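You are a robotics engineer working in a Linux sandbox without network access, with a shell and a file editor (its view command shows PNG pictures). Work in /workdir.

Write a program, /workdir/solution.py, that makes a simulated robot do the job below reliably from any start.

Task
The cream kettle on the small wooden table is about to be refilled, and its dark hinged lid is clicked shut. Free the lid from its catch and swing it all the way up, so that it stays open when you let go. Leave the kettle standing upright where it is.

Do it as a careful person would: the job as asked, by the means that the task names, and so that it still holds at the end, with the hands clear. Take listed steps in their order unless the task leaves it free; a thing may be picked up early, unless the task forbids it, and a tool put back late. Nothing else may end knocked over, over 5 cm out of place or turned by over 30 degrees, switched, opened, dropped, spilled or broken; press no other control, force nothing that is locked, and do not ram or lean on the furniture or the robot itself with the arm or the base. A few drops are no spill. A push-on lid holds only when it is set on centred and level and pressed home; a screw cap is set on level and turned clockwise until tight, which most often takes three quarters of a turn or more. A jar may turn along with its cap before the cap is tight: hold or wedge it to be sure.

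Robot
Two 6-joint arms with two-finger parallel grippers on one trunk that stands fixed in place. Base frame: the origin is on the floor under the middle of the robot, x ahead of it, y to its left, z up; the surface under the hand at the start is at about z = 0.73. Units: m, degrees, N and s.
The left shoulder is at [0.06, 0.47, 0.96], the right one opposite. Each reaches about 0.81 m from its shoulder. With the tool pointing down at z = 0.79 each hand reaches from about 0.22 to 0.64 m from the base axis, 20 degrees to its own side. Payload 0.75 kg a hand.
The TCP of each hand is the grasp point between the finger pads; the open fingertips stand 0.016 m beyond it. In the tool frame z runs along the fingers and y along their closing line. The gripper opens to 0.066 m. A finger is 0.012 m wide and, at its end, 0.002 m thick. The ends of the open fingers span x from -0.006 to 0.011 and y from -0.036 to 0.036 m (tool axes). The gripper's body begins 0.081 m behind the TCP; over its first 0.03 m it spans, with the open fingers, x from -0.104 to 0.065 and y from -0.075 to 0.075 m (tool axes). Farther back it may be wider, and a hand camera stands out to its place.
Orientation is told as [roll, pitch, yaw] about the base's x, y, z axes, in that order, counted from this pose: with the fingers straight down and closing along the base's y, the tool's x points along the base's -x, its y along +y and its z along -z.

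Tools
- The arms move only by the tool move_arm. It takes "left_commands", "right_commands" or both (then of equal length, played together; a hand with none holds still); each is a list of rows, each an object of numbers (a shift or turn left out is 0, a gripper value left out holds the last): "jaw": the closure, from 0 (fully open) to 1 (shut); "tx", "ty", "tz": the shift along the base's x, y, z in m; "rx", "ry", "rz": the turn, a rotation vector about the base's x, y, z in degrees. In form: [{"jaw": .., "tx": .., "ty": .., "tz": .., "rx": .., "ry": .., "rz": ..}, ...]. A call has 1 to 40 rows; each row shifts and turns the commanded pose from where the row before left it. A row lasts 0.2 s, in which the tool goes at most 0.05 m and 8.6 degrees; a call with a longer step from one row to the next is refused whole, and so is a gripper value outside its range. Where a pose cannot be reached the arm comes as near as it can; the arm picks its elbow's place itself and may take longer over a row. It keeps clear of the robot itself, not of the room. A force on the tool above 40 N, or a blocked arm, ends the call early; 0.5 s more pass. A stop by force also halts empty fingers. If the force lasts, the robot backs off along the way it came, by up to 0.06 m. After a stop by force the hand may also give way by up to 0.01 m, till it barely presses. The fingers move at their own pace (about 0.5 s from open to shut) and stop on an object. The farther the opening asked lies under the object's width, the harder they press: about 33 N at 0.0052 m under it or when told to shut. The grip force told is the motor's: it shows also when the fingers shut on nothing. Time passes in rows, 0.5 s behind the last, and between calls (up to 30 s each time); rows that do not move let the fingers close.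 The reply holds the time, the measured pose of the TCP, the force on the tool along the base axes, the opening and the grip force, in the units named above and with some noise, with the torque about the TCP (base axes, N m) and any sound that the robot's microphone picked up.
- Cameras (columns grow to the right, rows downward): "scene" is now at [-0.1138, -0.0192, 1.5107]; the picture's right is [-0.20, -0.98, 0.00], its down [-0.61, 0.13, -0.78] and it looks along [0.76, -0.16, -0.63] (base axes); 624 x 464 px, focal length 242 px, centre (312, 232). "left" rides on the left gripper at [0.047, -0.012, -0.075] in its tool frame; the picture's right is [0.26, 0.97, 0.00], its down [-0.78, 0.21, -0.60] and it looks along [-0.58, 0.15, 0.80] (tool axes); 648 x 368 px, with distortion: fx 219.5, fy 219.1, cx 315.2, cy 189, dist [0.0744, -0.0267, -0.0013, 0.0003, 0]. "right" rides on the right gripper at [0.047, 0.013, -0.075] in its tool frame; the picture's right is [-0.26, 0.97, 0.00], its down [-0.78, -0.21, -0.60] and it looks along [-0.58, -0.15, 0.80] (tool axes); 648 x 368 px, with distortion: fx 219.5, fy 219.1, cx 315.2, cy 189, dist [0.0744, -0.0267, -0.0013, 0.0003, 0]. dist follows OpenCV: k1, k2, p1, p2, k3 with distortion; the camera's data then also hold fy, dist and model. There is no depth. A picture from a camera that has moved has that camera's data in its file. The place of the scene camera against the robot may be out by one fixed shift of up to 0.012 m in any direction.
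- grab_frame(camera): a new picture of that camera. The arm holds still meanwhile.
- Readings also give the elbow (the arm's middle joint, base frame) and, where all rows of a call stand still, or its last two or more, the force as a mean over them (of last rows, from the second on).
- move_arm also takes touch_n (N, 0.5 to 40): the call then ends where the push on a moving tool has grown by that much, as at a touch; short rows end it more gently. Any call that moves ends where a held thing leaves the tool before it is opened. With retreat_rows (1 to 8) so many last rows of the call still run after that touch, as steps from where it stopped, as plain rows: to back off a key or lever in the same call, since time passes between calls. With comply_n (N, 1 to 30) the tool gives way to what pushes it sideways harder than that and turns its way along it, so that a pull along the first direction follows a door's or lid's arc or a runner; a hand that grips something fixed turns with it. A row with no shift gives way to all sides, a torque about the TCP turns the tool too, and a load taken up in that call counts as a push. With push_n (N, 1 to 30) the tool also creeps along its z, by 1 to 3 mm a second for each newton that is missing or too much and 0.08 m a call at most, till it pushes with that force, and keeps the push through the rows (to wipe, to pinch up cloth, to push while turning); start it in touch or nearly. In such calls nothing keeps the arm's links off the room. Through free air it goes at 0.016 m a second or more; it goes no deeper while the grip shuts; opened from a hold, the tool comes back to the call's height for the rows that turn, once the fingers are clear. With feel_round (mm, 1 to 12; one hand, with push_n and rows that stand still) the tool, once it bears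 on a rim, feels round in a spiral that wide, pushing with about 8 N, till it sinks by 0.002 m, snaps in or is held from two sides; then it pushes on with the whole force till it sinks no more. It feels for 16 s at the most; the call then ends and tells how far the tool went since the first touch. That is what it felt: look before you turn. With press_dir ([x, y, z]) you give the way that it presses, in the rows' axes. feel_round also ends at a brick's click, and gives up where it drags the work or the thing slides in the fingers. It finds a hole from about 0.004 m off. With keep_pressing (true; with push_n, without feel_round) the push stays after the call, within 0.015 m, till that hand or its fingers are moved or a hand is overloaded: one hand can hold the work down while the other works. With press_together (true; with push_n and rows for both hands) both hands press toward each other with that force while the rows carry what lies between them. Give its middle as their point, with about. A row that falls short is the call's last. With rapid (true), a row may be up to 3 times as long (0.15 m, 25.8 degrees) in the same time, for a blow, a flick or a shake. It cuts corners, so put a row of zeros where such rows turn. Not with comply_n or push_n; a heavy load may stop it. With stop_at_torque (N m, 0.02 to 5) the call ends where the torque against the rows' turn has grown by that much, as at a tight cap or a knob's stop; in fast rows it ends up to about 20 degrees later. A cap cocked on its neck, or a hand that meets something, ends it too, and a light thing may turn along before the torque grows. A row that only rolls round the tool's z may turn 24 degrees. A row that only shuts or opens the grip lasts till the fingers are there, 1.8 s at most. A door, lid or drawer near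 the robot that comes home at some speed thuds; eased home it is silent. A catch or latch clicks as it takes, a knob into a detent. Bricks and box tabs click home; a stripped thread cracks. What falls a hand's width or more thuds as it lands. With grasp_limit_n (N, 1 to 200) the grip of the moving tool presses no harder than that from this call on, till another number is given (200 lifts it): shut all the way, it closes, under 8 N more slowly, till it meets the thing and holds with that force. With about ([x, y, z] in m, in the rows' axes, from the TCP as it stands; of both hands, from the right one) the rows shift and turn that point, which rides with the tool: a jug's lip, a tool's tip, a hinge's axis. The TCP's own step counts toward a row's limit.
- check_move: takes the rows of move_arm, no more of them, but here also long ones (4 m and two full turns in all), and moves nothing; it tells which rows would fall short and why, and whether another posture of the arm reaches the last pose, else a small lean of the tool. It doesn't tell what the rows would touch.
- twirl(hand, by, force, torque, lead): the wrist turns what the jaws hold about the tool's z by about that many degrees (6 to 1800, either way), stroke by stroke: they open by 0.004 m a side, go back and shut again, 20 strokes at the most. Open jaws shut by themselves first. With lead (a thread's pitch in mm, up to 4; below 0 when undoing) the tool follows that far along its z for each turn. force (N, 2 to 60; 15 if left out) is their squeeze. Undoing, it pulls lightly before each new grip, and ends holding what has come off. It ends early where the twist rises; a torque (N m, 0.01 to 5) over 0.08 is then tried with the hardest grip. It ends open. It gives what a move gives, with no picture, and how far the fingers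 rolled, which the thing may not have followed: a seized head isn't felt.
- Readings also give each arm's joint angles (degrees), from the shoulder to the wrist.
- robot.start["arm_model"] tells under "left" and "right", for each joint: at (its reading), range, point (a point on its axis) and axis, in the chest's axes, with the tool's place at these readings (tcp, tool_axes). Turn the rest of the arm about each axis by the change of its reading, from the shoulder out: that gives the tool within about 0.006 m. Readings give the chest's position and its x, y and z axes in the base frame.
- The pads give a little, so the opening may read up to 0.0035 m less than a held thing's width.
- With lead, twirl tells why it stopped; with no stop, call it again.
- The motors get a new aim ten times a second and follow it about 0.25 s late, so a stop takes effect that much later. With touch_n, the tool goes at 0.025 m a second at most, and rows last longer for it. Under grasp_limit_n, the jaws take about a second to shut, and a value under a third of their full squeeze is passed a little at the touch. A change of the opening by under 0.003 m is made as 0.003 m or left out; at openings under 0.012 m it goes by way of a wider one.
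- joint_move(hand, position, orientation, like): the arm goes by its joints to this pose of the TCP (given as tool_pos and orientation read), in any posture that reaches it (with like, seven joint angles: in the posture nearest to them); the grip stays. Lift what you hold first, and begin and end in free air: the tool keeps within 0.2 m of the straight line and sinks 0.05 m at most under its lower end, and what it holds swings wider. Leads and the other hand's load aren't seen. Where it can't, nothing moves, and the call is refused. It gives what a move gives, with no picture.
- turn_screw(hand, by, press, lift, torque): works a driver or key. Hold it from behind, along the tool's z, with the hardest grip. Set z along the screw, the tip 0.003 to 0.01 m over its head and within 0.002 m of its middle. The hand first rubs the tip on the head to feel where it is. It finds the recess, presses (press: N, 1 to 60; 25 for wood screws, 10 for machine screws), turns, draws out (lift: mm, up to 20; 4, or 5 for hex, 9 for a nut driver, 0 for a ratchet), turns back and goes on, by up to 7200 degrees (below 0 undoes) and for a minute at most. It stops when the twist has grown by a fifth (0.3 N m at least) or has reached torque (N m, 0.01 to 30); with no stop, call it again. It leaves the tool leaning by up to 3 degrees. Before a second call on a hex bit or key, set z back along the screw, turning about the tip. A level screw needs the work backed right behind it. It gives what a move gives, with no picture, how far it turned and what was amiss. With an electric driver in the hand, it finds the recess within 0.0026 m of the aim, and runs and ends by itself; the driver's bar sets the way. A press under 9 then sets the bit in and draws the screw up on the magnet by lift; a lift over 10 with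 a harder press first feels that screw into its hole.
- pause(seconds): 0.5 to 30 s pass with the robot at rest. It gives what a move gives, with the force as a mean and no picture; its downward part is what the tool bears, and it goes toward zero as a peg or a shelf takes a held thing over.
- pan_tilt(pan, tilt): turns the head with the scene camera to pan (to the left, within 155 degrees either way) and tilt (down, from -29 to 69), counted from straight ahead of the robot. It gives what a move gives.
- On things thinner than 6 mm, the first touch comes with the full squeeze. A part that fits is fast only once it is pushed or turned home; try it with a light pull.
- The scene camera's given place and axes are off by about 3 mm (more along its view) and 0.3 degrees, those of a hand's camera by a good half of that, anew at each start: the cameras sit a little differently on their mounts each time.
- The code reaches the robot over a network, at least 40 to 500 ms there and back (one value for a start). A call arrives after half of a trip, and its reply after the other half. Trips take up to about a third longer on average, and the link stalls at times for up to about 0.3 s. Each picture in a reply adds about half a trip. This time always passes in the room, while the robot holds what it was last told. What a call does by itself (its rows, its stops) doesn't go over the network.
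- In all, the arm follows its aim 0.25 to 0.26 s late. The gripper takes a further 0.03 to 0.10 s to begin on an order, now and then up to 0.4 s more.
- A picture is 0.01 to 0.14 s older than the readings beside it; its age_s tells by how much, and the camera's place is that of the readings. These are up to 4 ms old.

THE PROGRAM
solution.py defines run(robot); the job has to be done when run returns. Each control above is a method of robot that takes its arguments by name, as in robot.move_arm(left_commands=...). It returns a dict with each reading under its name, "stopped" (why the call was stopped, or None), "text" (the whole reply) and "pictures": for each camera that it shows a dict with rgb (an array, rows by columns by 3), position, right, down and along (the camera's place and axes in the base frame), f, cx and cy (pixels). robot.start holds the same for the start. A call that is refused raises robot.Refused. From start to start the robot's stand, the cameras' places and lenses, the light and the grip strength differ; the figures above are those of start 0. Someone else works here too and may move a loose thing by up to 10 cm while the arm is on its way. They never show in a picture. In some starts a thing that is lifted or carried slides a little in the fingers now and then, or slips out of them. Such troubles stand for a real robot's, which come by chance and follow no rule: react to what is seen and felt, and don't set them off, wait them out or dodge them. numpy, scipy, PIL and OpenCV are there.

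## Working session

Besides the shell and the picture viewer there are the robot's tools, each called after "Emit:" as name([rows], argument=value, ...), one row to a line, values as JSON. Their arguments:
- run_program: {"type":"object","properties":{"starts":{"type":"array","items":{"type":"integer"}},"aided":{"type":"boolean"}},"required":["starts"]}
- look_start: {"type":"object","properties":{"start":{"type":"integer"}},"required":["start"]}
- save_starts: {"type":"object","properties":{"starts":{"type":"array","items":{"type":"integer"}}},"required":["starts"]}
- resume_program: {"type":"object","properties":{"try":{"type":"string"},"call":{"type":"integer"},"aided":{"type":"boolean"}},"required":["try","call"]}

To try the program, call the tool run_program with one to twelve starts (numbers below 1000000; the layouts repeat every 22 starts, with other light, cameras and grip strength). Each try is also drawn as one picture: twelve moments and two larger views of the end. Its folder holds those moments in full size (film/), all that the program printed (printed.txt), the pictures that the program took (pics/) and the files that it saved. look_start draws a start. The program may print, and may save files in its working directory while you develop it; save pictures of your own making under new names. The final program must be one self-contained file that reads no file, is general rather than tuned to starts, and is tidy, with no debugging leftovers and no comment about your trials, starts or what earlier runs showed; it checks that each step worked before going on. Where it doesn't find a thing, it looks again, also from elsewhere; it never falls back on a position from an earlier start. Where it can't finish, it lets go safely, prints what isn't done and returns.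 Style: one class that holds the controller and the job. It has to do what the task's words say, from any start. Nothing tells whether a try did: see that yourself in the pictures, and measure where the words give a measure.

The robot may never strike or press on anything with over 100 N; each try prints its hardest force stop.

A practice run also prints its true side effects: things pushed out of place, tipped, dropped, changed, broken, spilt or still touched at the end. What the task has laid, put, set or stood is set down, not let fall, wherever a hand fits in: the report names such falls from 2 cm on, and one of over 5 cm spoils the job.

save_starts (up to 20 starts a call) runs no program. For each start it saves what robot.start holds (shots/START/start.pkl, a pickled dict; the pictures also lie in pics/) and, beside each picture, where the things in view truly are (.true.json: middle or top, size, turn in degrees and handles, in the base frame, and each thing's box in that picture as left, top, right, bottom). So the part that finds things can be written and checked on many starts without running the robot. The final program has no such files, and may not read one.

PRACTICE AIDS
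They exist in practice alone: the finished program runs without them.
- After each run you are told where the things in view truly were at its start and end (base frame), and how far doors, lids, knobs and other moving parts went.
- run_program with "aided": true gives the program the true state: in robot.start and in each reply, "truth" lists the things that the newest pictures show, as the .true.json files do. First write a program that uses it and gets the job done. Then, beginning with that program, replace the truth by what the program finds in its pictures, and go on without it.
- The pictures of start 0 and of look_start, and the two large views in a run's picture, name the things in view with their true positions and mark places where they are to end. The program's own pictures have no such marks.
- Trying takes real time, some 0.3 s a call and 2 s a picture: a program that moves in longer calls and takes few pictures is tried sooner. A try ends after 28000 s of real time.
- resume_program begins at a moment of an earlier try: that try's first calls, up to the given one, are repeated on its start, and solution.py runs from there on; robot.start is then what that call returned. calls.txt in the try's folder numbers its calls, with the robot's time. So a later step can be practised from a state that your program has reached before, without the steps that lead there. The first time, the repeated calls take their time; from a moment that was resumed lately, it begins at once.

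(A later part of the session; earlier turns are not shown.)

```bash
cd /workdir; cat > /tmp/a.py <<'E'
import json,pickle,glob,numpy as np
for s in range(40):
    try: t=json.load(open(f'shots/{s}/pics/000_scene.true.json'))
    except Exception as e: continue
    st=pickle.load(open(f'shots/{s}/start.pkl','rb'))
    print(s, st['head pan, tilt'], st['left_tool_pos'])
    for th in t['things']:
        print('   ',{k:v for k,v in th.items() if k not in('moves','now')})
st=pickle.load(open('shots/0/start.pkl','rb'))
for k,v in st.items():
    if k=='pictures': 
        for c,p in v.items(): print(c,{a:(b if a!='rgb' else b.shape) for a,b in p.items()})
    else: print(k,repr(v))
E
python3 /tmp/a.py
```

```text
0 [-11.6, 38.8] [0.273, 0.0998, 1.1129]
    {'name': 'kettle lid', 'centre': [0.389, -0.032, 0.929], 'handles': [[0.389, -0.048, 0.952]], 'axis': [-1.0, 0.0, 0.0], 'pivot': [0.389, 0.027, 0.929], 'shut_open': [0.0, 82.0], 'box': [262, 267, 299, 297]}
    {'name': 'kettle', 'centre': [0.389, -0.004, 0.828], 'size': [0.219, 0.156, 0.196], 'yaw': 90.0, 'tilt': 0, 'foot_top_z': [0.73, 0.926], 'handles': [[0.389, 0.09, 0.843]], 'box': [241, 271, 309, 338]}
1 [-18.4, 50.8] [0.2606, 0.1276, 1.1128]
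    {'name': 'kettle lid', 'centre': [0.339, 0.018, 0.929], 'handles': [[0.339, 0.002, 0.952]], 'axis': [-1.0, 0.0, 0.0], 'pivot': [0.339, 0.077, 0.929], 'shut_open': [0.0, 82.0], 'box': [232, 227, 270, 258]}
    {'name': 'kettle', 'centre': [0.339, 0.046, 0.828], 'size': [0.219, 0.156, 0.196], 'yaw': 90.0, 'tilt': 0, 'foot_top_z': [0.73, 0.926], 'handles': [[0.339, 0.14, 0.843]], 'box': [213, 229, 286, 293]}
    {'name': 'kettle switch', 'centre': [0.436, 0.07, 0.752], 'handles': [[0.44, 0.073, 0.756]], 'axis': [-0.5, 0.87, 0.0], 'pivot': [0.402, 0.051, 0.752], 'shut_open': [0.0, 14.0]}
2 [-9.1, 43.4] [0.2638, 0.12, 1.1126]
    {'name': 'kettle lid', 'centre': [0.339, -0.032, 0.929], 'handles': [[0.339, -0.048, 0.952]], 'axis': [-1.0, 0.0, 0.0], 'pivot': [0.339, 0.027, 0.929], 'shut_open': [0.0, 82.0], 'box': [263, 259, 313, 301]}
    {'name': 'kettle', 'centre': [0.339, -0.004, 0.828], 'size': [0.219, 0.156, 0.196], 'yaw': 90.0, 'tilt': 0, 'foot_top_z': [0.73, 0.926], 'handles': [[0.339, 0.09, 0.843]], 'box': [236, 264, 326, 351]}
    {'name': 'kettle switch', 'centre': [0.436, 0.02, 0.752], 'handles': [[0.44, 0.023, 0.756]], 'axis': [-0.5, 0.87, 0.0], 'pivot': [0.402, 0.001, 0.752], 'shut_open': [0.0, 14.0]}
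3 [3.5, 47.9] [0.2703, 0.1058, 1.1132]
    {'name': 'kettle lid', 'centre': [0.389, -0.032, 0.929], 'handles': [[0.389, -0.048, 0.952]], 'axis': [-1.0, 0.0, 0.0], 'pivot': [0.389, 0.027, 0.929], 'shut_open': [0.0, 82.0], 'box': [316, 220, 350, 248]}
    {'name': 'kettle', 'centre': [0.389, -0.004, 0.828], 'size': [0.219, 0.156, 0.196], 'yaw': 90.0, 'tilt': 0, 'foot_top_z': [0.73, 0.926], 'handles': [[0.389, 0.09, 0.843]], 'box': [296, 226, 362, 286]}
4 [9.4, 42.3] [0.3055, 0.1793, 1.1134]
    {'name': 'kettle lid', 'centre': [0.339, 0.018, 0.929], 'handles': [[0.339, 0.002, 0.952]], 'axis': [-1.0, 0.0, 0.0], 'pivot': [0.339, 0.077, 0.929], 'shut_open': [0.0, 82.0], 'box': [312, 262, 354, 298]}
    {'name': 'kettle', 'centre': [0.339, 0.046, 0.828], 'size': [0.219, 0.156, 0.196], 'yaw': 90.0, 'tilt': 0, 'foot_top_z': [0.73, 0.926], 'handles': [[0.339, 0.14, 0.843]], 'box': [289, 271, 367, 342]}
    {'name': 'kettle switch', 'centre': [0.436, 0.07, 0.752], 'handles': [[0.44, 0.073, 0.756]], 'axis': [-0.5, 0.87, 0.0], 'pivot': [0.402, 0.051, 0.752], 'shut_open': [0.0, 14.0]}
5 [12.5, 57.1] [0.2699, 0.1068, 1.1361]
    {'name': 'kettle lid', 'centre': [0.339, -0.032, 0.929], 'handles': [[0.339, -0.048, 0.952]], 'axis': [-1.0, 0.0, 0.0], 'pivot': [0.339, 0.027, 0.929], 'shut_open': [0.0, 82.0], 'box': [343, 191, 383, 224]}
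    {'name': 'kettle', 'centre': [0.339, -0.004, 0.828], 'size': [0.219, 0.156, 0.196], 'yaw': 90.0, 'tilt': 0, 'foot_top_z': [0.73, 0.926], 'handles': [[0.339, 0.09, 0.843]], 'box': [318, 200, 395, 262]}
    {'name': 'kettle switch', 'centre': [0.436, 0.02, 0.752], 'handles': [[0.44, 0.023, 0.756]], 'axis': [-0.5, 0.87, 0.0], 'pivot': [0.402, 0.001, 0.752], 'shut_open': [0.0, 14.0]}
6 [-12.2, 36.3] [0.2595, 0.1304, 1.1133]
    {'name': 'kettle lid', 'centre': [0.389, -0.032, 0.929], 'handles': [[0.389, -0.048, 0.952]], 'axis': [-1.0, 0.0, 0.0], 'pivot': [0.389, 0.027, 0.929], 'shut_open': [0.0, 82.0], 'box': [259, 277, 297, 308]}
    {'name': 'kettle', 'centre': [0.389, -0.004, 0.828], 'size': [0.219, 0.156, 0.196], 'yaw': 90.0, 'tilt': 0, 'foot_top_z': [0.73, 0.926], 'handles': [[0.389, 0.09, 0.843]], 'box': [238, 280, 308, 351]}
7 [-4.5, 43.8] [0.3017, 0.1862, 1.1136]
    {'name': 'kettle lid', 'centre': [0.339, 0.018, 0.929], 'handles': [[0.339, 0.002, 0.952]], 'axis': [-1.0, 0.0, 0.0], 'pivot': [0.339, 0.077, 0.929], 'shut_open': [0.0, 82.0], 'box': [263, 257, 308, 295]}
    {'name': 'kettle', 'centre': [0.339, 0.046, 0.828], 'size': [0.219, 0.156, 0.196], 'yaw': 90.0, 'tilt': 0, 'foot_top_z': [0.73, 0.926], 'handles': [[0.339, 0.14, 0.843]], 'box': [238, 262, 322, 342]}
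    {'name': 'kettle switch', 'centre': [0.436, 0.07, 0.752], 'handles': [[0.44, 0.073, 0.756]], 'axis': [-0.5, 0.87, 0.0], 'pivot': [0.402, 0.051, 0.752], 'shut_open': [0.0, 14.0]}
8 [10.8, 48.0] [0.2733, 0.0984, 1.1124]
    {'name': 'kettle lid', 'centre': [0.339, -0.032, 0.929], 'handles': [[0.339, -0.048, 0.952]], 'axis': [-1.0, 0.0, 0.0], 'pivot': [0.339, 0.027, 0.929], 'shut_open': [0.0, 82.0], 'box': [340, 235, 380, 270]}
    {'name': 'kettle', 'centre': [0.339, -0.004, 0.828], 'size': [0.219, 0.156, 0.196], 'yaw': 90.0, 'tilt': 0, 'foot_top_z': [0.73, 0.926], 'handles': [[0.339, 0.09, 0.843]], 'box': [314, 244, 393, 310]}
    {'name': 'kettle switch', 'centre': [0.436, 0.02, 0.752], 'handles': [[0.44, 0.023, 0.756]], 'axis': [-0.5, 0.87, 0.0], 'pivot': [0.402, 0.001, 0.752], 'shut_open': [0.0, 14.0]}
9 [6.2, 52.4] [0.2799, 0.0794, 1.1126]
    {'name': 'kettle lid', 'centre': [0.389, -0.032, 0.929], 'handles': [[0.389, -0.048, 0.952]], 'axis': [-1.0, 0.0, 0.0], 'pivot': [0.389, 0.027, 0.929], 'shut_open': [0.0, 82.0], 'box': [324, 191, 366, 225]}
    {'name': 'kettle', 'centre': [0.389, -0.004, 0.828], 'size': [0.219, 0.156, 0.196], 'yaw': 90.0, 'tilt': 0, 'foot_top_z': [0.73, 0.926], 'handles': [[0.389, 0.09, 0.843]], 'box': [299, 199, 380, 271]}
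10 [-5.7, 54.2] [0.2979, 0.192, 1.1138]
    {'name': 'kettle lid', 'centre': [0.339, 0.018, 0.929], 'handles': [[0.339, 0.002, 0.952]], 'axis': [-1.0, 0.0, 0.0], 'pivot': [0.339, 0.077, 0.929], 'shut_open': [0.0, 82.0], 'box': [259, 195, 304, 232]}
    {'name': 'kettle', 'centre': [0.339, 0.046, 0.828], 'size': [0.219, 0.156, 0.196], 'yaw': 90.0, 'tilt': 0, 'foot_top_z': [0.73, 0.926], 'handles': [[0.339, 0.14, 0.843]], 'box': [234, 200, 318, 278]}
    {'name': 'kettle switch', 'centre': [0.436, 0.07, 0.752], 'handles': [[0.44, 0.073, 0.756]], 'axis': [-0.5, 0.87, 0.0], 'pivot': [0.402, 0.051, 0.752], 'shut_open': [0.0, 14.0]}
11 [-3.4, 43.0] [0.2626, 0.1218, 1.1132]
    {'name': 'kettle lid', 'centre': [0.339, -0.031, 0.929], 'handles': [[0.339, -0.048, 0.952]], 'axis': [-1.0, 0.0, 0.0], 'pivot': [0.339, 0.027, 0.929], 'shut_open': [0.0, 82.0], 'box': [287, 258, 331, 295]}
    {'name': 'kettle', 'centre': [0.339, -0.003, 0.828], 'size': [0.219, 0.156, 0.196], 'yaw': 90.0, 'tilt': 0, 'foot_top_z': [0.73, 0.926], 'handles': [[0.339, 0.09, 0.843]], 'box': [262, 263, 345, 342]}
12 [-15.4, 57.1] [0.2702, 0.1076, 1.1123]
    {'name': 'kettle lid', 'centre': [0.389, -0.031, 0.929], 'handles': [[0.389, -0.048, 0.952]], 'axis': [-1.0, 0.0, 0.0], 'pivot': [0.389, 0.027, 0.929], 'shut_open': [0.0, 82.0], 'box': [241, 165, 287, 200]}
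    {'name': 'kettle', 'centre': [0.389, -0.003, 0.828], 'size': [0.219, 0.156, 0.196], 'yaw': 90.0, 'tilt': 0, 'foot_top_z': [0.73, 0.926], 'handles': [[0.389, 0.09, 0.843]], 'box': [219, 169, 300, 247]}
13 [3.5, 53.9] [0.3148, 0.1632, 1.1133]
    {'name': 'kettle lid', 'centre': [0.339, 0.019, 0.929], 'handles': [[0.339, 0.002, 0.952]], 'axis': [-1.0, 0.0, 0.0], 'pivot': [0.339, 0.077, 0.929], 'shut_open': [0.0, 82.0], 'box': [297, 200, 337, 234]}
    {'name': 'kettle', 'centre': [0.339, 0.047, 0.828], 'size': [0.219, 0.156, 0.196], 'yaw': 90.0, 'tilt': 0, 'foot_top_z': [0.73, 0.926], 'handles': [[0.339, 0.14, 0.843]], 'box': [274, 207, 351, 275]}
    {'name': 'kettle switch', 'centre': [0.436, 0.071, 0.752], 'handles': [[0.44, 0.073, 0.756]], 'axis': [-0.5, 0.87, 0.0], 'pivot': [0.402, 0.051, 0.752], 'shut_open': [0.0, 14.0]}
14 [11.3, 49.1] [0.2722, 0.1013, 1.1395]
    {'name': 'kettle lid', 'centre': [0.339, -0.032, 0.929], 'handles': [[0.339, -0.048, 0.952]], 'axis': [-1.0, 0.0, 0.0], 'pivot': [0.339, 0.027, 0.929], 'shut_open': [0.0, 82.0], 'box': [336, 230, 372, 261]}
    {'name': 'kettle', 'centre': [0.339, -0.004, 0.828], 'size': [0.219, 0.156, 0.196], 'yaw': 90.0, 'tilt': 0, 'foot_top_z': [0.73, 0.926], 'handles': [[0.339, 0.09, 0.843]], 'box': [313, 238, 384, 298]}
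    {'name': 'kettle switch', 'centre': [0.436, 0.02, 0.752], 'handles': [[0.44, 0.023, 0.756]], 'axis': [-0.5, 0.87, 0.0], 'pivot': [0.402, 0.001, 0.752], 'shut_open': [0.0, 14.0]}
15 [-6.7, 40.3] [0.3017, 0.1857, 1.1133]
    {'name': 'kettle lid', 'centre': [0.339, 0.018, 0.929], 'handles': [[0.339, 0.002, 0.952]], 'axis': [-1.0, 0.0, 0.0], 'pivot': [0.339, 0.077, 0.929], 'shut_open': [0.0, 82.0], 'box': [259, 272, 301, 308]}
    {'name': 'kettle', 'centre': [0.339, 0.046, 0.828], 'size': [0.219, 0.156, 0.196], 'yaw': 90.0, 'tilt': 0, 'foot_top_z': [0.73, 0.926], 'handles': [[0.339, 0.14, 0.843]], 'box': [235, 276, 314, 353]}
    {'name': 'kettle switch', 'centre': [0.436, 0.07, 0.752], 'handles': [[0.44, 0.073, 0.756]], 'axis': [-0.5, 0.87, 0.0], 'pivot': [0.402, 0.051, 0.752], 'shut_open': [0.0, 14.0]}
16 [18.5, 38.7] [0.2722, 0.1012, 1.1128]
    {'name': 'kettle lid', 'centre': [0.339, -0.032, 0.929], 'handles': [[0.339, -0.048, 0.952]], 'axis': [-1.0, 0.0, 0.0], 'pivot': [0.339, 0.027, 0.929], 'shut_open': [0.0, 82.0], 'box': [361, 288, 401, 324]}
    {'name': 'kettle', 'centre': [0.339, -0.004, 0.828], 'size': [0.219, 0.156, 0.196], 'yaw': 90.0, 'tilt': 0, 'foot_top_z': [0.73, 0.926], 'handles': [[0.339, 0.09, 0.843]], 'box': [335, 295, 415, 365]}
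    {'name': 'kettle switch', 'centre': [0.436, 0.02, 0.752], 'handles': [[0.44, 0.023, 0.756]], 'axis': [-0.5, 0.87, 0.0], 'pivot': [0.402, 0.001, 0.752], 'shut_open': [0.0, 14.0]}
17 [-10.4, 47.5] [0.2934, 0.1995, 1.1132]
    {'name': 'kettle lid', 'centre': [0.339, 0.018, 0.929], 'handles': [[0.339, 0.002, 0.952]], 'axis': [-1.0, 0.0, 0.0], 'pivot': [0.339, 0.077, 0.929], 'shut_open': [0.0, 82.0], 'box': [252, 235, 292, 267]}
    {'name': 'kettle', 'centre': [0.339, 0.046, 0.828], 'size': [0.219, 0.156, 0.196], 'yaw': 90.0, 'tilt': 0, 'foot_top_z': [0.73, 0.926], 'handles': [[0.339, 0.14, 0.843]], 'box': [231, 239, 304, 307]}
    {'name': 'kettle switch', 'centre': [0.436, 0.07, 0.752], 'handles': [[0.44, 0.073, 0.756]], 'axis': [-0.5, 0.87, 0.0], 'pivot': [0.402, 0.051, 0.752], 'shut_open': [0.0, 14.0]}
18 [14.9, 41.4] [0.2779, 0.0836, 1.1124]
    {'name': 'kettle lid', 'centre': [0.339, -0.032, 0.929], 'handles': [[0.339, -0.048, 0.952]], 'axis': [-1.0, 0.0, 0.0], 'pivot': [0.339, 0.027, 0.929], 'shut_open': [0.0, 82.0], 'box': [355, 272, 399, 311]}
    {'name': 'kettle', 'centre': [0.339, -0.004, 0.828], 'size': [0.219, 0.156, 0.196], 'yaw': 90.0, 'tilt': 0, 'foot_top_z': [0.73, 0.926], 'handles': [[0.339, 0.09, 0.843]], 'box': [326, 283, 414, 356]}
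    {'name': 'kettle switch', 'centre': [0.436, 0.02, 0.752], 'handles': [[0.44, 0.023, 0.756]], 'axis': [-0.5, 0.87, 0.0], 'pivot': [0.402, 0.001, 0.752], 'shut_open': [0.0, 14.0]}
19 [-7.4, 56.3] [0.3073, 0.177, 1.1137]
    {'name': 'kettle lid', 'centre': [0.339, 0.018, 0.929], 'handles': [[0.339, 0.002, 0.952]], 'axis': [-1.0, 0.0, 0.0], 'pivot': [0.339, 0.077, 0.929], 'shut_open': [0.0, 82.0], 'box': [256, 187, 299, 223]}
    {'name': 'kettle', 'centre': [0.339, 0.046, 0.828], 'size': [0.219, 0.156, 0.196], 'yaw': 90.0, 'tilt': 0, 'foot_top_z': [0.73, 0.926], 'handles': [[0.339, 0.14, 0.843]], 'box': [233, 192, 312, 265]}
    {'name': 'kettle switch', 'centre': [0.436, 0.07, 0.752], 'handles': [[0.44, 0.073, 0.756]], 'axis': [-0.5, 0.87, 0.0], 'pivot': [0.402, 0.051, 0.752], 'shut_open': [0.0, 14.0]}
20 [-2.2, 52.5] [0.2706, 0.1058, 1.112]
    {'name': 'kettle lid', 'centre': [0.339, -0.032, 0.929], 'handles': [[0.339, -0.048, 0.952]], 'axis': [-1.0, 0.0, 0.0], 'pivot': [0.339, 0.027, 0.929], 'shut_open': [0.0, 82.0], 'box': [294, 206, 338, 242]}
    {'name': 'kettle', 'centre': [0.339, -0.004, 0.828], 'size': [0.219, 0.156, 0.196], 'yaw': 90.0, 'tilt': 0, 'foot_top_z': [0.73, 0.926], 'handles': [[0.339, 0.09, 0.843]], 'box': [269, 212, 352, 286]}
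    {'name': 'kettle switch', 'centre': [0.436, 0.02, 0.752], 'handles': [[0.44, 0.023, 0.756]], 'axis': [-0.5, 0.87, 0.0], 'pivot': [0.402, 0.001, 0.752], 'shut_open': [0.0, 14.0]}
21 [-8.3, 61.2] [0.2767, 0.0881, 1.1123]
    {'name': 'kettle lid', 'centre': [0.339, -0.032, 0.929], 'handles': [[0.339, -0.048, 0.952]], 'axis': [-1.0, 0.0, 0.0], 'pivot': [0.339, 0.027, 0.929], 'shut_open': [0.0, 82.0], 'box': [266, 158, 311, 195]}
    {'name': 'kettle', 'centre': [0.339, -0.004, 0.828], 'size': [0.219, 0.156, 0.196], 'yaw': 90.0, 'tilt': 0, 'foot_top_z': [0.73, 0.926], 'handles': [[0.339, 0.09, 0.843]], 'box': [243, 164, 324, 239]}
    {'name': 'kettle switch', 'centre': [0.436, 0.02, 0.752], 'handles': [[0.44, 0.023, 0.756]], 'axis': [-0.5, 0.87, 0.0], 'pivot': [0.402, 0.001, 0.752], 'shut_open': [0.0, 14.0]}
22 [14.1, 40.6] [0.2707, 0.106, 1.113]
    {'name': 'kettle lid', 'centre': [0.389, -0.032, 0.929], 'handles': [[0.389, -0.048, 0.952]], 'axis': [-1.0, 0.0, 0.0], 'pivot': [0.389, 0.027, 0.929], 'shut_open': [0.0, 82.0], 'box': [359, 269, 404, 308]}
    {'name': 'kettle', 'centre': [0.389, -0.004, 0.828], 'size': [0.219, 0.156, 0.196], 'yaw': 90.0, 'tilt': 0, 'foot_top_z': [0.73, 0.926], 'handles': [[0.389, 0.09, 0.843]], 'box': [329, 280, 420, 358]}
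23 [6.2, 48.7] [0.3043, 0.182, 1.1129]
    {'name': 'kettle lid', 'centre': [0.339, 0.019, 0.929], 'handles': [[0.339, 0.002, 0.952]], 'axis': [-1.0, 0.0, 0.0], 'pivot': [0.339, 0.077, 0.929], 'shut_open': [0.0, 82.0], 'box': [305, 228, 350, 267]}
    {'name': 'kettle', 'centre': [0.339, 0.047, 0.828], 'size': [0.219, 0.156, 0.196], 'yaw': 90.0, 'tilt': 0, 'foot_top_z': [0.73, 0.926], 'handles': [[0.339, 0.14, 0.843]], 'box': [279, 236, 366, 314]}
    {'name': 'kettle switch', 'centre': [0.436, 0.071, 0.752], 'handles': [[0.44, 0.073, 0.756]], 'axis': [-0.5, 0.87, 0.0], 'pivot': [0.402, 0.051, 0.752], 'shut_open': [0.0, 14.0]}
24 [-9.6, 61.6] [0.2763, 0.0876, 1.1121]
    {'name': 'kettle lid', 'centre': [0.339, -0.032, 0.929], 'handles': [[0.339, -0.048, 0.952]], 'axis': [-1.0, 0.0, 0.0], 'pivot': [0.339, 0.027, 0.929], 'shut_open': [0.0, 82.0], 'box': [267, 160, 310, 195]}
    {'name': 'kettle', 'centre': [0.339, -0.004, 0.828], 'size': [0.219, 0.156, 0.196], 'yaw': 90.0, 'tilt': 0, 'foot_top_z': [0.73, 0.926], 'handles': [[0.339, 0.09, 0.843]], 'box': [245, 165, 322, 237]}
    {'name': 'kettle switch', 'centre': [0.436, 0.02, 0.752], 'handles': [[0.44, 0.023, 0.756]], 'axis': [-0.5, 0.87, 0.0], 'pivot': [0.402, 0.001, 0.752], 'shut_open': [0.0, 14.0]}
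25 [-18.6, 41.8] [0.2782, 0.0823, 1.113]
    {'name': 'kettle lid', 'centre': [0.389, -0.032, 0.929], 'handles': [[0.389, -0.048, 0.952]], 'axis': [-1.0, 0.0, 0.0], 'pivot': [0.389, 0.027, 0.929], 'shut_open': [0.0, 82.0], 'box': [219, 262, 269, 301]}
    {'name': 'kettle', 'centre': [0.389, -0.004, 0.828], 'size': [0.219, 0.156, 0.196], 'yaw': 90.0, 'tilt': 0, 'foot_top_z': [0.73, 0.926], 'handles': [[0.389, 0.09, 0.843]], 'box': [194, 265, 286, 352]}
26 [-13.6, 44.6] [0.306, 0.1781, 1.1137]
    {'name': 'kettle lid', 'centre': [0.339, 0.018, 0.929], 'handles': [[0.339, 0.002, 0.952]], 'axis': [-1.0, 0.0, 0.0], 'pivot': [0.339, 0.077, 0.929], 'shut_open': [0.0, 82.0], 'box': [232, 253, 277, 291]}
    {'name': 'kettle', 'centre': [0.339, 0.046, 0.828], 'size': [0.219, 0.156, 0.196], 'yaw': 90.0, 'tilt': 0, 'foot_top_z': [0.73, 0.926], 'handles': [[0.339, 0.14, 0.843]], 'box': [209, 257, 293, 335]}
    {'name': 'kettle switch', 'centre': [0.436, 0.07, 0.752], 'handles': [[0.44, 0.073, 0.756]], 'axis': [-0.5, 0.87, 0.0], 'pivot': [0.402, 0.051, 0.752], 'shut_open': [0.0, 14.0]}
27 [1.5, 63.1] [0.2795, 0.0787, 1.1128]
    {'name': 'kettle lid', 'centre': [0.339, -0.032, 0.929], 'handles': [[0.339, -0.048, 0.952]], 'axis': [-1.0, 0.0, 0.0], 'pivot': [0.339, 0.027, 0.929], 'shut_open': [0.0, 82.0], 'box': [309, 157, 346, 189]}
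    {'name': 'kettle', 'centre': [0.339, -0.004, 0.828], 'size': [0.219, 0.156, 0.196], 'yaw': 90.0, 'tilt': 0, 'foot_top_z': [0.73, 0.926], 'handles': [[0.339, 0.09, 0.843]], 'box': [288, 163, 359, 227]}
    {'name': 'kettle switch', 'centre': [0.436, 0.02, 0.752], 'handles': [[0.44, 0.023, 0.756]], 'axis': [-0.5, 0.87, 0.0], 'pivot': [0.402, 0.001, 0.752], 'shut_open': [0.0, 14.0]}
28 [-17.9, 61.5] [0.2798, 0.078, 1.1127]
    {'name': 'kettle lid', 'centre': [0.389, -0.032, 0.929], 'handles': [[0.389, -0.048, 0.952]], 'axis': [-1.0, 0.0, 0.0], 'pivot': [0.389, 0.027, 0.929], 'shut_open': [0.0, 82.0], 'box': [243, 158, 281, 187]}
    {'name': 'kettle', 'centre': [0.389, -0.004, 0.828], 'size': [0.219, 0.156, 0.196], 'yaw': 90.0, 'tilt': 0, 'foot_top_z': [0.73, 0.926], 'handles': [[0.389, 0.09, 0.843]], 'box': [226, 161, 294, 225]}
29 [12.7, 61.5] [0.2602, 0.129, 1.113]
    {'name': 'kettle lid', 'centre': [0.339, 0.018, 0.929], 'handles': [[0.339, 0.002, 0.952]], 'axis': [-1.0, 0.0, 0.0], 'pivot': [0.339, 0.077, 0.929], 'shut_open': [0.0, 82.0], 'box': [326, 170, 364, 201]}
    {'name': 'kettle', 'centre': [0.339, 0.046, 0.828], 'size': [0.219, 0.156, 0.196], 'yaw': 90.0, 'tilt': 0, 'foot_top_z': [0.73, 0.926], 'handles': [[0.339, 0.14, 0.843]], 'box': [305, 179, 375, 238]}
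    {'name': 'kettle switch', 'centre': [0.436, 0.07, 0.752], 'handles': [[0.44, 0.073, 0.756]], 'axis': [-0.5, 0.87, 0.0], 'pivot': [0.402, 0.051, 0.752], 'shut_open': [0.0, 14.0]}
30 [-21.7, 53.8] [0.2613, 0.1267, 1.113]
    {'name': 'kettle lid', 'centre': [0.339, -0.032, 0.929], 'handles': [[0.339, -0.048, 0.952]], 'axis': [-1.0, 0.0, 0.0], 'pivot': [0.339, 0.027, 0.929], 'shut_open': [0.0, 82.0], 'box': [230, 207, 272, 241]}
    {'name': 'kettle', 'centre': [0.339, -0.004, 0.828], 'size': [0.219, 0.156, 0.196], 'yaw': 90.0, 'tilt': 0, 'foot_top_z': [0.73, 0.926], 'handles': [[0.339, 0.09, 0.843]], 'box': [210, 210, 287, 279]}
    {'name': 'kettle switch', 'centre': [0.436, 0.02, 0.752], 'handles': [[0.44, 0.023, 0.756]], 'axis': [-0.5, 0.87, 0.0], 'pivot': [0.402, 0.001, 0.752], 'shut_open': [0.0, 14.0]}
31 [-18.0, 58.8] [0.2789, 0.0828, 1.1124]
    {'name': 'kettle lid', 'centre': [0.389, -0.032, 0.929], 'handles': [[0.389, -0.048, 0.952]], 'axis': [-1.0, 0.0, 0.0], 'pivot': [0.389, 0.027, 0.929], 'shut_open': [0.0, 82.0], 'box': [228, 163, 273, 197]}
    {'name': 'kettle', 'centre': [0.389, -0.004, 0.828], 'size': [0.219, 0.156, 0.196], 'yaw': 90.0, 'tilt': 0, 'foot_top_z': [0.73, 0.926], 'handles': [[0.389, 0.09, 0.843]], 'box': [208, 166, 289, 242]}
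32 [1.4, 50.5] [0.3068, 0.1778, 1.1134]
    {'name': 'kettle lid', 'centre': [0.339, 0.018, 0.929], 'handles': [[0.339, 0.002, 0.952]], 'axis': [-1.0, 0.0, 0.0], 'pivot': [0.339, 0.077, 0.929], 'shut_open': [0.0, 82.0], 'box': [291, 217, 326, 247]}
    {'name': 'kettle', 'centre': [0.339, 0.046, 0.828], 'size': [0.219, 0.156, 0.196], 'yaw': 90.0, 'tilt': 0, 'foot_top_z': [0.73, 0.926], 'handles': [[0.339, 0.14, 0.843]], 'box': [271, 222, 338, 283]}
    {'name': 'kettle switch', 'centre': [0.436, 0.07, 0.752], 'handles': [[0.44, 0.073, 0.756]], 'axis': [-0.5, 0.87, 0.0], 'pivot': [0.402, 0.051, 0.752], 'shut_open': [0.0, 14.0]}
33 [19.7, 55.6] [0.2771, 0.0845, 1.1128]
    {'name': 'kettle lid', 'centre': [0.339, -0.032, 0.929], 'handles': [[0.339, -0.048, 0.952]], 'axis': [-1.0, 0.0, 0.0], 'pivot': [0.339, 0.027, 0.929], 'shut_open': [0.0, 82.0], 'box': [366, 206, 406, 238]}
    {'name': 'kettle', 'centre': [0.339, -0.004, 0.828], 'size': [0.219, 0.156, 0.196], 'yaw': 90.0, 'tilt': 0, 'foot_top_z': [0.73, 0.926], 'handles': [[0.339, 0.09, 0.843]], 'box': [340, 212, 417, 274]}
    {'name': 'kettle switch', 'centre': [0.436, 0.02, 0.752], 'handles': [[0.44, 0.023, 0.756]], 'axis': [-0.5, 0.87, 0.0], 'pivot': [0.402, 0.001, 0.752], 'shut_open': [0.0, 14.0]}
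34 [-12.1, 39.8] [0.2682, 0.1116, 1.1128]
    {'name': 'kettle lid', 'centre': [0.389, -0.032, 0.929], 'handles': [[0.389, -0.048, 0.952]], 'axis': [-1.0, 0.0, 0.0], 'pivot': [0.389, 0.027, 0.929], 'shut_open': [0.0, 82.0], 'box': [259, 261, 297, 291]}
    {'name': 'kettle', 'centre': [0.389, -0.004, 0.828], 'size': [0.219, 0.156, 0.196], 'yaw': 90.0, 'tilt': 0, 'foot_top_z': [0.73, 0.926], 'handles': [[0.389, 0.09, 0.843]], 'box': [239, 264, 307, 332]}
35 [23.4, 44.4] [0.259, 0.131, 1.1363]
    {'name': 'kettle lid', 'centre': [0.339, 0.018, 0.929], 'handles': [[0.339, 0.002, 0.952]], 'axis': [-1.0, 0.0, 0.0], 'pivot': [0.339, 0.077, 0.929], 'shut_open': [0.0, 82.0], 'box': [360, 262, 404, 299]}
    {'name': 'kettle', 'centre': [0.339, 0.046, 0.828], 'size': [0.219, 0.156, 0.196], 'yaw': 90.0, 'tilt': 0, 'foot_top_z': [0.73, 0.926], 'handles': [[0.339, 0.14, 0.843]], 'box': [333, 267, 416, 340]}
    {'name': 'kettle switch', 'centre': [0.436, 0.07, 0.752], 'handles': [[0.44, 0.073, 0.756]], 'axis': [-0.5, 0.87, 0.0], 'pivot': [0.402, 0.051, 0.752], 'shut_open': [0.0, 14.0]}
36 [-2.7, 50.3] [0.2796, 0.0793, 1.1126]
    {'name': 'kettle lid', 'centre': [0.339, -0.032, 0.929], 'handles': [[0.339, -0.048, 0.952]], 'axis': [-1.0, 0.0, 0.0], 'pivot': [0.339, 0.027, 0.929], 'shut_open': [0.0, 82.0], 'box': [289, 214, 337, 253]}
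    {'name': 'kettle', 'centre': [0.339, -0.004, 0.828], 'size': [0.219, 0.156, 0.196], 'yaw': 90.0, 'tilt': 0, 'foot_top_z': [0.73, 0.926], 'handles': [[0.339, 0.09, 0.843]], 'box': [262, 220, 351, 302]}
    {'name': 'kettle switch', 'centre': [0.436, 0.02, 0.752], 'handles': [[0.44, 0.023, 0.756]], 'axis': [-0.5, 0.87, 0.0], 'pivot': [0.402, 0.001, 0.752], 'shut_open': [0.0, 14.0]}
37 [-9.6, 49.5] [0.3008, 0.1871, 1.1133]
    {'name': 'kettle lid', 'centre': [0.339, 0.018, 0.929], 'handles': [[0.339, 0.002, 0.952]], 'axis': [-1.0, 0.0, 0.0], 'pivot': [0.339, 0.077, 0.929], 'shut_open': [0.0, 82.0], 'box': [247, 223, 289, 258]}
    {'name': 'kettle', 'centre': [0.339, 0.046, 0.828], 'size': [0.219, 0.156, 0.196], 'yaw': 90.0, 'tilt': 0, 'foot_top_z': [0.73, 0.926], 'handles': [[0.339, 0.14, 0.843]], 'box': [225, 228, 302, 300]}
    {'name': 'kettle switch', 'centre': [0.436, 0.07, 0.752], 'handles': [[0.44, 0.073, 0.756]], 'axis': [-0.5, 0.87, 0.0], 'pivot': [0.402, 0.051, 0.752], 'shut_open': [0.0, 14.0]}
38 [-24.2, 46.1] [0.2686, 0.1111, 1.113]
    {'name': 'kettle lid', 'centre': [0.339, -0.032, 0.929], 'handles': [[0.339, -0.048, 0.952]], 'axis': [-1.0, 0.0, 0.0], 'pivot': [0.339, 0.027, 0.929], 'shut_open': [0.0, 82.0], 'box': [210, 252, 258, 291]}
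    {'name': 'kettle', 'centre': [0.339, -0.004, 0.828], 'size': [0.219, 0.156, 0.196], 'yaw': 90.0, 'tilt': 0, 'foot_top_z': [0.73, 0.926], 'handles': [[0.339, 0.09, 0.843]], 'box': [187, 255, 276, 335]}
    {'name': 'kettle switch', 'centre': [0.436, 0.02, 0.752], 'handles': [[0.44, 0.023, 0.756]], 'axis': [-0.5, 0.87, 0.0], 'pivot': [0.402, 0.001, 0.752], 'shut_open': [0.0, 14.0]}
39 [-9.6, 55.2] [0.2971, 0.1941, 1.1134]
    {'name': 'kettle lid', 'centre': [0.339, 0.018, 0.929], 'handles': [[0.339, 0.002, 0.952]], 'axis': [-1.0, 0.0, 0.0], 'pivot': [0.339, 0.077, 0.929], 'shut_open': [0.0, 82.0], 'box': [254, 196, 293, 228]}
    {'name': 'kettle', 'centre': [0.339, 0.046, 0.828], 'size': [0.219, 0.156, 0.196], 'yaw': 90.0, 'tilt': 0, 'foot_top_z': [0.73, 0.926], 'handles': [[0.339, 0.14, 0.843]], 'box': [233, 200, 305, 267]}
    {'name': 'kettle switch', 'centre': [0.436, 0.07, 0.752], 'handles': [[0.44, 0.073, 0.756]], 'axis': [-0.5, 0.87, 0.0], 'pivot': [0.402, 0.051, 0.752], 'shut_open': [0.0, 14.0]}
stopped None
text 'time: 0.0\nleft_tool_pos: [0.273, 0.0998, 1.1129]\nleft_orientation: [0.7, 0.2, 0.0]\nleft_force: [-0.1, -0.7, 0.8]\nleft_wrist_torque: [0.06, 0.02, -0.02]\nleft_grip_width: 0.066\nleft_grasp_force: 0.1\nleft_joint angles: [60.1, 16.1, 0.0, 58.2, -0.1, 106.4, 60.1]\nleft_elbow: [0.1301, 0.348, 1.2321]\nright_tool_pos: [0.2726, -0.0997, 1.113]\nright_orientation: [-0.5, 0.3, 0.2]\nright_force: [-0.2, 0.4, 0.3]\nright_wrist_torque: [-0.03, 0.02, 0.03]\nright_grip_width: 0.066\nright_grasp_force: 0.1\nright_joint angles: [60.1, 16.1, 0.0, 58.3, 0.1, 106.3, 59.9]\nright_elbow: [0.1299, -0.348, 1.2319]\nchest position: [-0.0001, 0.0001, 0.9599]\nchest axes: [[1.0, 0.0, 0.0], [0.0, 1.0, 0.0], [0.0, 0.0, 1.0]]\nhead pan, tilt: [-11.6, 38.8]'
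time 0.0
left_tool_pos [0.273, 0.0998, 1.1129]
left_orientation [0.7, 0.2, 0.0]
left_force [-0.1, -0.7, 0.8]
left_wrist_torque [0.06, 0.02, -0.02]
left_grip_width 0.066
left_grasp_force 0.1
left_joint angles [60.1, 16.1, 0.0, 58.2, -0.1, 106.4, 60.1]
left_elbow [0.1301, 0.348, 1.2321]
right_tool_pos [0.2726, -0.0997, 1.113]
right_orientation [-0.5, 0.3, 0.2]
right_force [-0.2, 0.4, 0.3]
right_wrist_torque [-0.03, 0.02, 0.03]
right_grip_width 0.066
right_grasp_force 0.1
right_joint angles [60.1, 16.1, 0.0, 58.3, 0.1, 106.3, 59.9]
right_elbow [0.1299, -0.348, 1.2319]
chest position [-0.0001, 0.0001, 0.9599]
chest axes [[1.0, 0.0, 0.0], [0.0, 1.0, 0.0], [0.0, 0.0, 1.0]]
head pan, tilt [-11.6, 38.8]
scene {'position': array([-0.1138, -0.0192,  1.5107]), 'right': array([-0.2016, -0.9795,  0.    ]), 'down': array([-0.6132,  0.1262, -0.7798]), 'along': array([ 0.7638, -0.1572, -0.626 ]), 'f': 242.4, 'cx': 312.0, 'cy': 232.0, 'age_s': 0.118, 'rgb': (464, 624, 3)}
right {'position': array([ 0.2266, -0.0875,  1.1882]), 'right': array([ 0.2534,  0.9673, -0.0101]), 'down': array([ 0.7798, -0.198 ,  0.594 ]), 'along': array([ 0.5725, -0.1584, -0.8044]), 'f': 219.5, 'cx': 315.2, 'cy': 189.0, 'fy': 219.1, 'dist': array([ 0.0744, -0.0267, -0.0013,  0.0003,  0.    ]), 'model': 'radial', 'age_s': 0.107, 'rgb': (368, 648, 3)}
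left {'position': array([0.2261, 0.0874, 1.1891]), 'right': array([-0.2556,  0.9667,  0.0116]), 'down': array([0.778 , 0.1986, 0.5961]), 'along': array([ 0.5739,  0.1614, -0.8029]), 'f': 219.5, 'cx': 315.2, 'cy': 189.0, 'fy': 219.1, 'dist': array([ 0.0744, -0.0267, -0.0013,  0.0003,  0.    ]), 'model': 'radial', 'age_s': 0.116, 'rgb': (368, 648, 3)}
arm_model {'left': {'at': [60.14, 16.13, 0.0, 58.2, -0.1, 106.38, 60.06], 'range': [[-175.0, 175.0], [-104.0, 70.0], [0.0, 0.0], [2.0, 178.0], [-175.0, 175.0], [-105.0, 126.0], [-175.0, 175.0]], 'point': [[0.06, 0.47, -0.048], [0.06, 0.47, 0.0], [0.06, 0.47, 0.0], [0.13, 0.3481, 0.2717], [0.2258, 0.1811, 0.3257], [0.2738, 0.0976, 0.3527], [0.2733, 0.0988, 0.248]], 'axis': [[0.0, 0.0, -1.0], [0.8673, 0.4979, 0.0], [0.0, 0.0, 0.0], [0.8673, 0.4979, 0.0], [-0.4793, 0.835, -0.2702], [0.867, 0.4983, 0.0017], [0.0046, -0.0114, 0.9999]], 'slides': [False, False, False, False, False, False, False], 'tcp': [0.2729, 0.0999, 0.153], 'tool_axes': [[-1.0, 0.0001, 0.0038], [0.0002, 0.9999, 0.0114], [-0.0038, 0.0114, -0.9999]]}, 'right': {'at': [60.09, 16.07, 0.0, 58.27, 0.09, 106.26, 59.9], 'range': [[-175.0, 175.0], [-104.0, 70.0], [0.0, 0.0], [2.0, 178.0], [-175.0, 175.0], [-105.0, 126.0], [-175.0, 175.0]], 'point': [[0.06, -0.47, -0.0481], [0.06, -0.47, 0.0], [0.06, -0.47, 0.0], [0.1299, -0.3484, 0.2718], [0.226, -0.1815, 0.3258], [0.274, -0.098, 0.3528], [0.2733, -0.0989, 0.248]], 'axis': [[0.0, 0.0, 1.0], [-0.8668, 0.4987, 0.0], [0.0, 0.0, 0.0], [-0.8668, 0.4987, 0.0], [0.4802, 0.8346, 0.2699], [-0.867, 0.4983, 0.0015], [-0.0066, -0.0084, -0.9999]], 'slides': [False, False, False, False, False, False, False], 'tcp': [0.2728, -0.0997, 0.153], 'tool_axes': [[-1.0, -0.0029, 0.0058], [-0.0029, 1.0, -0.0083], [-0.0058, -0.0084, -0.9999]]}}
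```

```bash
cd /workdir; mkdir -p dev; cat > /tmp/b.py <<'E'
import json,pickle,numpy as np,cv2
for cam in ('scene','right','left'):
    tiles=[]
    for s in range(24):
        st=pickle.load(open(f'shots/{s}/start.pkl','rb'))
        im=st['pictures'][cam]['rgb']
        im=cv2.resize(im,(416,int(416*im.shape[0]/im.shape[1])),interpolation=cv2.INTER_AREA).copy()
        cv2.putText(im,str(s),(5,20),0,0.7,(255,0,0),2)
        tiles.append(im)
    h=max(t.shape[0] for t in tiles)
    tiles=[np.pad(t,((0,h-t.shape[0]),(0,0),(0,0))) for t in tiles]
    cv2.imwrite(f'dev/m_{cam}.png',np.vstack([np.hstack(tiles[i:i+4]) for i in range(0,24,4)])[:,:,::-1])
for s in range(40):
    st=pickle.load(open(f'shots/{s}/start.pkl','rb'))
    p=st['pictures']
    print(s,p['scene']['rgb'].shape,p['scene']['position'],p['scene']['f'],p['right']['rgb'].shape,p['right']['f'],p['right']['dist'],st['right_tool_pos'],st['right_orientation'],st['right_joint angles'])
E
python3 /tmp/b.py
```

```text
0 (464, 624, 3) [-0.1138 -0.0192  1.5107] 242.4 (368, 648, 3) 219.5 [ 0.0744 -0.0267 -0.0013  0.0003  0.    ] [0.2726, -0.0997, 1.113] [-0.5, 0.3, 0.2] [60.1, 16.1, 0.0, 58.3, 0.1, 106.3, 59.9]
1 (464, 624, 3) [-0.1274 -0.0265  1.4917] 232.4 (368, 648, 3) 219.5 [ 0.0744 -0.0267 -0.0013  0.0003  0.    ] [0.2847, -0.0577, 1.1123] [-0.7, 0.3, 0.0] [61.4, 28.7, 0.0, 38.3, 0.0, 113.8, 61.4]
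2 (464, 624, 3) [-0.1169 -0.0144  1.503 ] 313.4 (368, 648, 3) 219.5 [ 0.0744 -0.0267 -0.0013  0.0003  0.    ] [0.2662, -0.1166, 1.1128] [-0.6, 0.3, 0.1] [59.8, 11.9, 0.0, 64.4, 0.0, 104.4, 59.6]
3 (464, 624, 3) [-0.1202  0.0052  1.4961] 238.7 (368, 648, 3) 219.5 [ 0.0744 -0.0267 -0.0013  0.0003  0.    ] [0.2673, -0.1132, 1.1133] [-0.5, 0.3, 0.2] [59.9, 12.7, 0.0, 63.1, 0.0, 104.8, 59.7]
4 (464, 624, 3) [-0.1159  0.0151  1.5049] 268.8 (368, 648, 3) 219.5 [ 0.0744 -0.0267 -0.0013  0.0003  0.    ] [0.2736, -0.0963, 1.1131] [-0.5, 0.3, 0.0] [60.2, 16.9, 0.0, 57.0, 0.1, 106.7, 60.2]
5 (464, 624, 3) [-0.1324  0.0166  1.4829] 248.7 (368, 648, 3) 219.5 [ 0.0744 -0.0267 -0.0013  0.0003  0.    ] [0.3064, -0.1779, 1.1136] [-0.5, 0.3, 0.1] [49.9, 6.0, 0.0, 72.2, 0.0, 102.4, 49.7]
6 (464, 624, 3) [-0.1122 -0.0205  1.5147] 249.1 (368, 648, 3) 219.5 [ 0.0744 -0.0267 -0.0013  0.0003  0.    ] [0.2639, -0.119, 1.1134] [-0.4, 0.3, 0.0] [59.8, 11.1, 0.0, 65.3, 0.1, 104.1, 59.7]
7 (464, 624, 3) [-0.1164 -0.0071  1.5024] 295.8 (368, 648, 3) 219.5 [ 0.0744 -0.0267 -0.0013  0.0003  0.    ] [0.274, -0.0953, 1.1129] [-0.6, 0.4, 0.1] [60.3, 17.3, 0.0, 56.5, 0.0, 107.0, 60.2]
8 (464, 624, 3) [-0.1217  0.0163  1.4959] 259.4 (368, 648, 3) 219.5 [ 0.0744 -0.0267 -0.0013  0.0003  0.    ] [0.2649, -0.118, 1.1326] [-0.6, 0.3, -0.1] [59.8, 12.7, 0.0, 59.2, 0.0, 108.7, 59.9]
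9 (464, 624, 3) [-0.1255  0.0089  1.4893] 288.3 (368, 648, 3) 219.5 [ 0.0744 -0.0267 -0.0013  0.0003  0.    ] [0.2624, -0.1238, 1.1128] [-0.6, 0.4, 0.0] [59.7, 10.1, 0.0, 66.9, 0.0, 103.7, 59.6]
10 (464, 624, 3) [-0.1275 -0.0079  1.4869] 293.1 (368, 648, 3) 219.5 [ 0.0744 -0.0267 -0.0013  0.0003  0.    ] [0.2715, -0.1025, 1.1129] [-0.6, 0.3, 0.0] [60.1, 15.4, 0.0, 59.3, 0.0, 106.0, 60.0]
11 (464, 624, 3) [-0.1155 -0.0055  1.5037] 288.3 (368, 648, 3) 219.5 [ 0.0744 -0.0267 -0.0013  0.0003  0.    ] [0.2594, -0.1282, 1.14] [-0.4, 0.3, 0.2] [59.7, 10.5, 0.0, 60.9, 0.1, 109.1, 59.5]
12 (464, 624, 3) [-0.1333 -0.0203  1.483 ] 290.2 (368, 648, 3) 219.5 [ 0.0744 -0.0267 -0.0013  0.0003  0.    ] [0.2615, -0.1257, 1.1136] [-0.5, 0.2, 0.1] [59.7, 9.5, 0.0, 67.6, 0.0, 103.5, 59.5]
13 (464, 624, 3) [-0.1268  0.0049  1.4873] 268.4 (368, 648, 3) 219.5 [ 0.0744 -0.0267 -0.0013  0.0003  0.    ] [0.2792, -0.0794, 1.1125] [-0.6, 0.3, 0.1] [60.7, 21.6, 0.0, 49.9, 0.1, 109.2, 60.5]
14 (464, 624, 3) [-0.1229  0.0167  1.4943] 235.3 (368, 648, 3) 219.5 [ 0.0744 -0.0267 -0.0013  0.0003  0.    ] [0.2683, -0.1098, 1.1134] [-0.5, 0.2, 0.0] [59.9, 13.4, 0.0, 62.1, 0.0, 105.1, 59.8]
15 (464, 624, 3) [-0.1137 -0.011   1.5081] 271.0 (368, 648, 3) 219.5 [ 0.0744 -0.0267 -0.0013  0.0003  0.    ] [0.2803, -0.0745, 1.1118] [-0.7, 0.4, 0.0] [60.9, 23.1, 0.0, 47.6, 0.0, 110.1, 60.8]
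16 (464, 624, 3) [-0.1167  0.0302  1.5107] 241.8 (368, 648, 3) 219.5 [ 0.0744 -0.0267 -0.0013  0.0003  0.    ] [0.2733, -0.0978, 1.1125] [-0.6, 0.4, 0.0] [60.2, 16.6, 0.0, 57.5, 0.0, 106.6, 60.1]
17 (464, 624, 3) [-0.121  -0.0158  1.4967] 253.3 (368, 648, 3) 219.5 [ 0.0744 -0.0267 -0.0013  0.0003  0.    ] [0.2827, -0.0655, 1.1121] [-0.6, 0.4, 0.1] [61.1, 25.8, 0.0, 43.1, 0.1, 111.8, 61.0]
18 (464, 624, 3) [-0.1171  0.0238  1.5063] 275.8 (368, 648, 3) 219.5 [ 0.0744 -0.0267 -0.0013  0.0003  0.    ] [0.3074, -0.1768, 1.113] [-0.5, 0.4, 0.0] [49.8, 6.3, 0.0, 72.0, 0.0, 102.4, 49.8]
19 (464, 624, 3) [-0.1303 -0.01    1.484 ] 276.0 (368, 648, 3) 219.5 [ 0.0744 -0.0267 -0.0013  0.0003  0.    ] [0.2819, -0.0692, 1.1127] [-0.6, 0.3, 0.1] [61.0, 24.7, 0.0, 44.8, 0.0, 111.2, 60.9]
20 (464, 624, 3) [-0.1252 -0.0031  1.4892] 285.1 (368, 648, 3) 219.5 [ 0.0744 -0.0267 -0.0013  0.0003  0.    ] [0.2669, -0.1129, 1.1132] [-0.5, 0.2, 0.0] [59.9, 12.6, 0.0, 63.3, -0.1, 104.6, 59.9]
21 (464, 624, 3) [-0.1367 -0.0102  1.4776] 280.0 (368, 648, 3) 219.5 [ 0.0744 -0.0267 -0.0013  0.0003  0.    ] [0.304, -0.1813, 1.1137] [-0.4, 0.4, 0.1] [49.8, 5.1, 0.0, 73.4, 0.1, 102.1, 49.6]
22 (464, 624, 3) [-0.1161  0.0228  1.5076] 303.5 (368, 648, 3) 219.5 [ 0.0744 -0.0267 -0.0013  0.0003  0.    ] [0.3118, -0.1683, 1.1134] [-0.4, 0.4, 0.2] [50.1, 8.2, 0.0, 69.3, 0.1, 103.0, 49.9]
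23 (464, 624, 3) [-0.1214  0.0092  1.4948] 299.1 (368, 648, 3) 219.5 [ 0.0744 -0.0267 -0.0013  0.0003  0.    ] [0.284, -0.061, 1.1126] [-0.6, 0.3, 0.1] [61.3, 27.3, 0.0, 40.5, 0.0, 112.9, 61.2]
24 (464, 624, 3) [-0.1374 -0.0117  1.4772] 264.2 (368, 648, 3) 219.5 [ 0.0744 -0.0267 -0.0013  0.0003  0.    ] [0.2702, -0.106, 1.139] [-0.7, 0.4, 0.1] [60.0, 16.8, 0.0, 51.9, 0.0, 112.1, 59.9]
25 (464, 624, 3) [-0.1192 -0.0295  1.5056] 310.4 (368, 648, 3) 219.5 [ 0.0744 -0.0267 -0.0013  0.0003  0.    ] [0.3059, -0.1794, 1.1131] [-0.5, 0.4, 0.1] [49.8, 5.7, 0.0, 72.6, 0.0, 102.3, 49.7]
26 (464, 624, 3) [-0.1193 -0.0212  1.5012] 281.1 (368, 648, 3) 219.5 [ 0.0744 -0.0267 -0.0013  0.0003  0.    ] [0.2822, -0.0671, 1.1124] [-0.6, 0.4, 0.1] [61.1, 25.3, 0.0, 43.8, 0.1, 111.5, 61.0]
27 (464, 624, 3) [-0.1386  0.0018  1.4753] 236.9 (368, 648, 3) 219.5 [ 0.0744 -0.0267 -0.0013  0.0003  0.    ] [0.272, -0.1002, 1.1124] [-0.6, 0.3, 0.0] [60.1, 15.9, 0.0, 58.6, 0.0, 106.2, 60.1]
28 (464, 624, 3) [-0.1398 -0.0218  1.4773] 234.6 (368, 648, 3) 219.5 [ 0.0744 -0.0267 -0.0013  0.0003  0.    ] [0.2628, -0.1216, 1.1133] [-0.5, 0.3, 0.0] [59.7, 10.5, 0.0, 66.2, 0.1, 103.8, 59.7]
29 (464, 624, 3) [-0.1381  0.0156  1.4772] 235.5 (368, 648, 3) 219.5 [ 0.0744 -0.0267 -0.0013  0.0003  0.    ] [0.2822, -0.0666, 1.1123] [-0.7, 0.3, 0.1] [61.2, 25.6, 0.0, 43.5, 0.0, 111.7, 61.1]
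30 (464, 624, 3) [-0.1323 -0.0298  1.4874] 251.7 (368, 648, 3) 219.5 [ 0.0744 -0.0267 -0.0013  0.0003  0.    ] [0.3065, -0.178, 1.1129] [-0.6, 0.4, 0.0] [49.9, 6.1, 0.0, 72.3, 0.0, 102.4, 49.8]
31 (464, 624, 3) [-0.1365 -0.0229  1.4807] 275.3 (368, 648, 3) 219.5 [ 0.0744 -0.0267 -0.0013  0.0003  0.    ] [0.2628, -0.1233, 1.1129] [-0.5, 0.2, 0.0] [59.7, 10.1, 0.0, 66.9, 0.0, 103.6, 59.7]
32 (464, 624, 3) [-0.1228  0.002   1.4923] 234.8 (368, 648, 3) 219.5 [ 0.0744 -0.0267 -0.0013  0.0003  0.    ] [0.2701, -0.1055, 1.1127] [-0.6, 0.3, 0.0] [60.0, 14.6, 0.0, 60.5, 0.0, 105.6, 59.9]
33 (464, 624, 3) [-0.1332  0.0264  1.4851] 236.6 (368, 648, 3) 219.5 [ 0.0744 -0.0267 -0.0013  0.0003  0.    ] [0.2701, -0.1043, 1.1397] [-0.5, 0.5, 0.2] [60.0, 17.1, 0.0, 51.4, 0.2, 112.2, 59.8]
34 (464, 624, 3) [-0.1148 -0.0198  1.509 ] 246.3 (368, 648, 3) 219.5 [ 0.0744 -0.0267 -0.0013  0.0003  0.    ] [0.3082, -0.1758, 1.1137] [-0.5, 0.4, 0.1] [49.9, 6.6, 0.0, 71.5, 0.0, 102.5, 49.7]
35 (464, 624, 3) [-0.1241  0.0359  1.5015] 266.5 (368, 648, 3) 219.5 [ 0.0744 -0.0267 -0.0013  0.0003  0.    ] [0.2746, -0.0942, 1.1131] [-0.6, 0.3, 0.1] [60.3, 17.6, 0.0, 56.0, 0.1, 107.1, 60.2]
36 (464, 624, 3) [-0.1227 -0.004   1.4925] 313.7 (368, 648, 3) 219.5 [ 0.0744 -0.0267 -0.0013  0.0003  0.    ] [0.2641, -0.1198, 1.1134] [-0.6, 0.3, 0.1] [59.8, 11.0, 0.0, 65.5, 0.0, 104.1, 59.7]
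37 (464, 624, 3) [-0.123  -0.0141  1.4936] 269.1 (368, 648, 3) 219.5 [ 0.0744 -0.0267 -0.0013  0.0003  0.    ] [0.27, -0.1062, 1.1121] [-0.7, 0.4, 0.0] [60.0, 14.5, 0.0, 60.7, 0.0, 105.6, 59.9]
38 (464, 624, 3) [-0.126  -0.0364  1.4989] 279.8 (368, 648, 3) 219.5 [ 0.0744 -0.0267 -0.0013  0.0003  0.    ] [0.2679, -0.1123, 1.113] [-0.6, 0.4, 0.0] [59.8, 12.9, 0.0, 62.8, 0.0, 105.0, 59.8]
39 (464, 624, 3) [-0.1293 -0.0132  1.4856] 251.9 (368, 648, 3) 219.5 [ 0.0744 -0.0267 -0.0013  0.0003  0.    ] [0.2824, -0.0662, 1.1122] [-0.6, 0.4, 0.1] [61.1, 25.7, 0.0, 43.3, 0.1, 111.7, 61.0]
```

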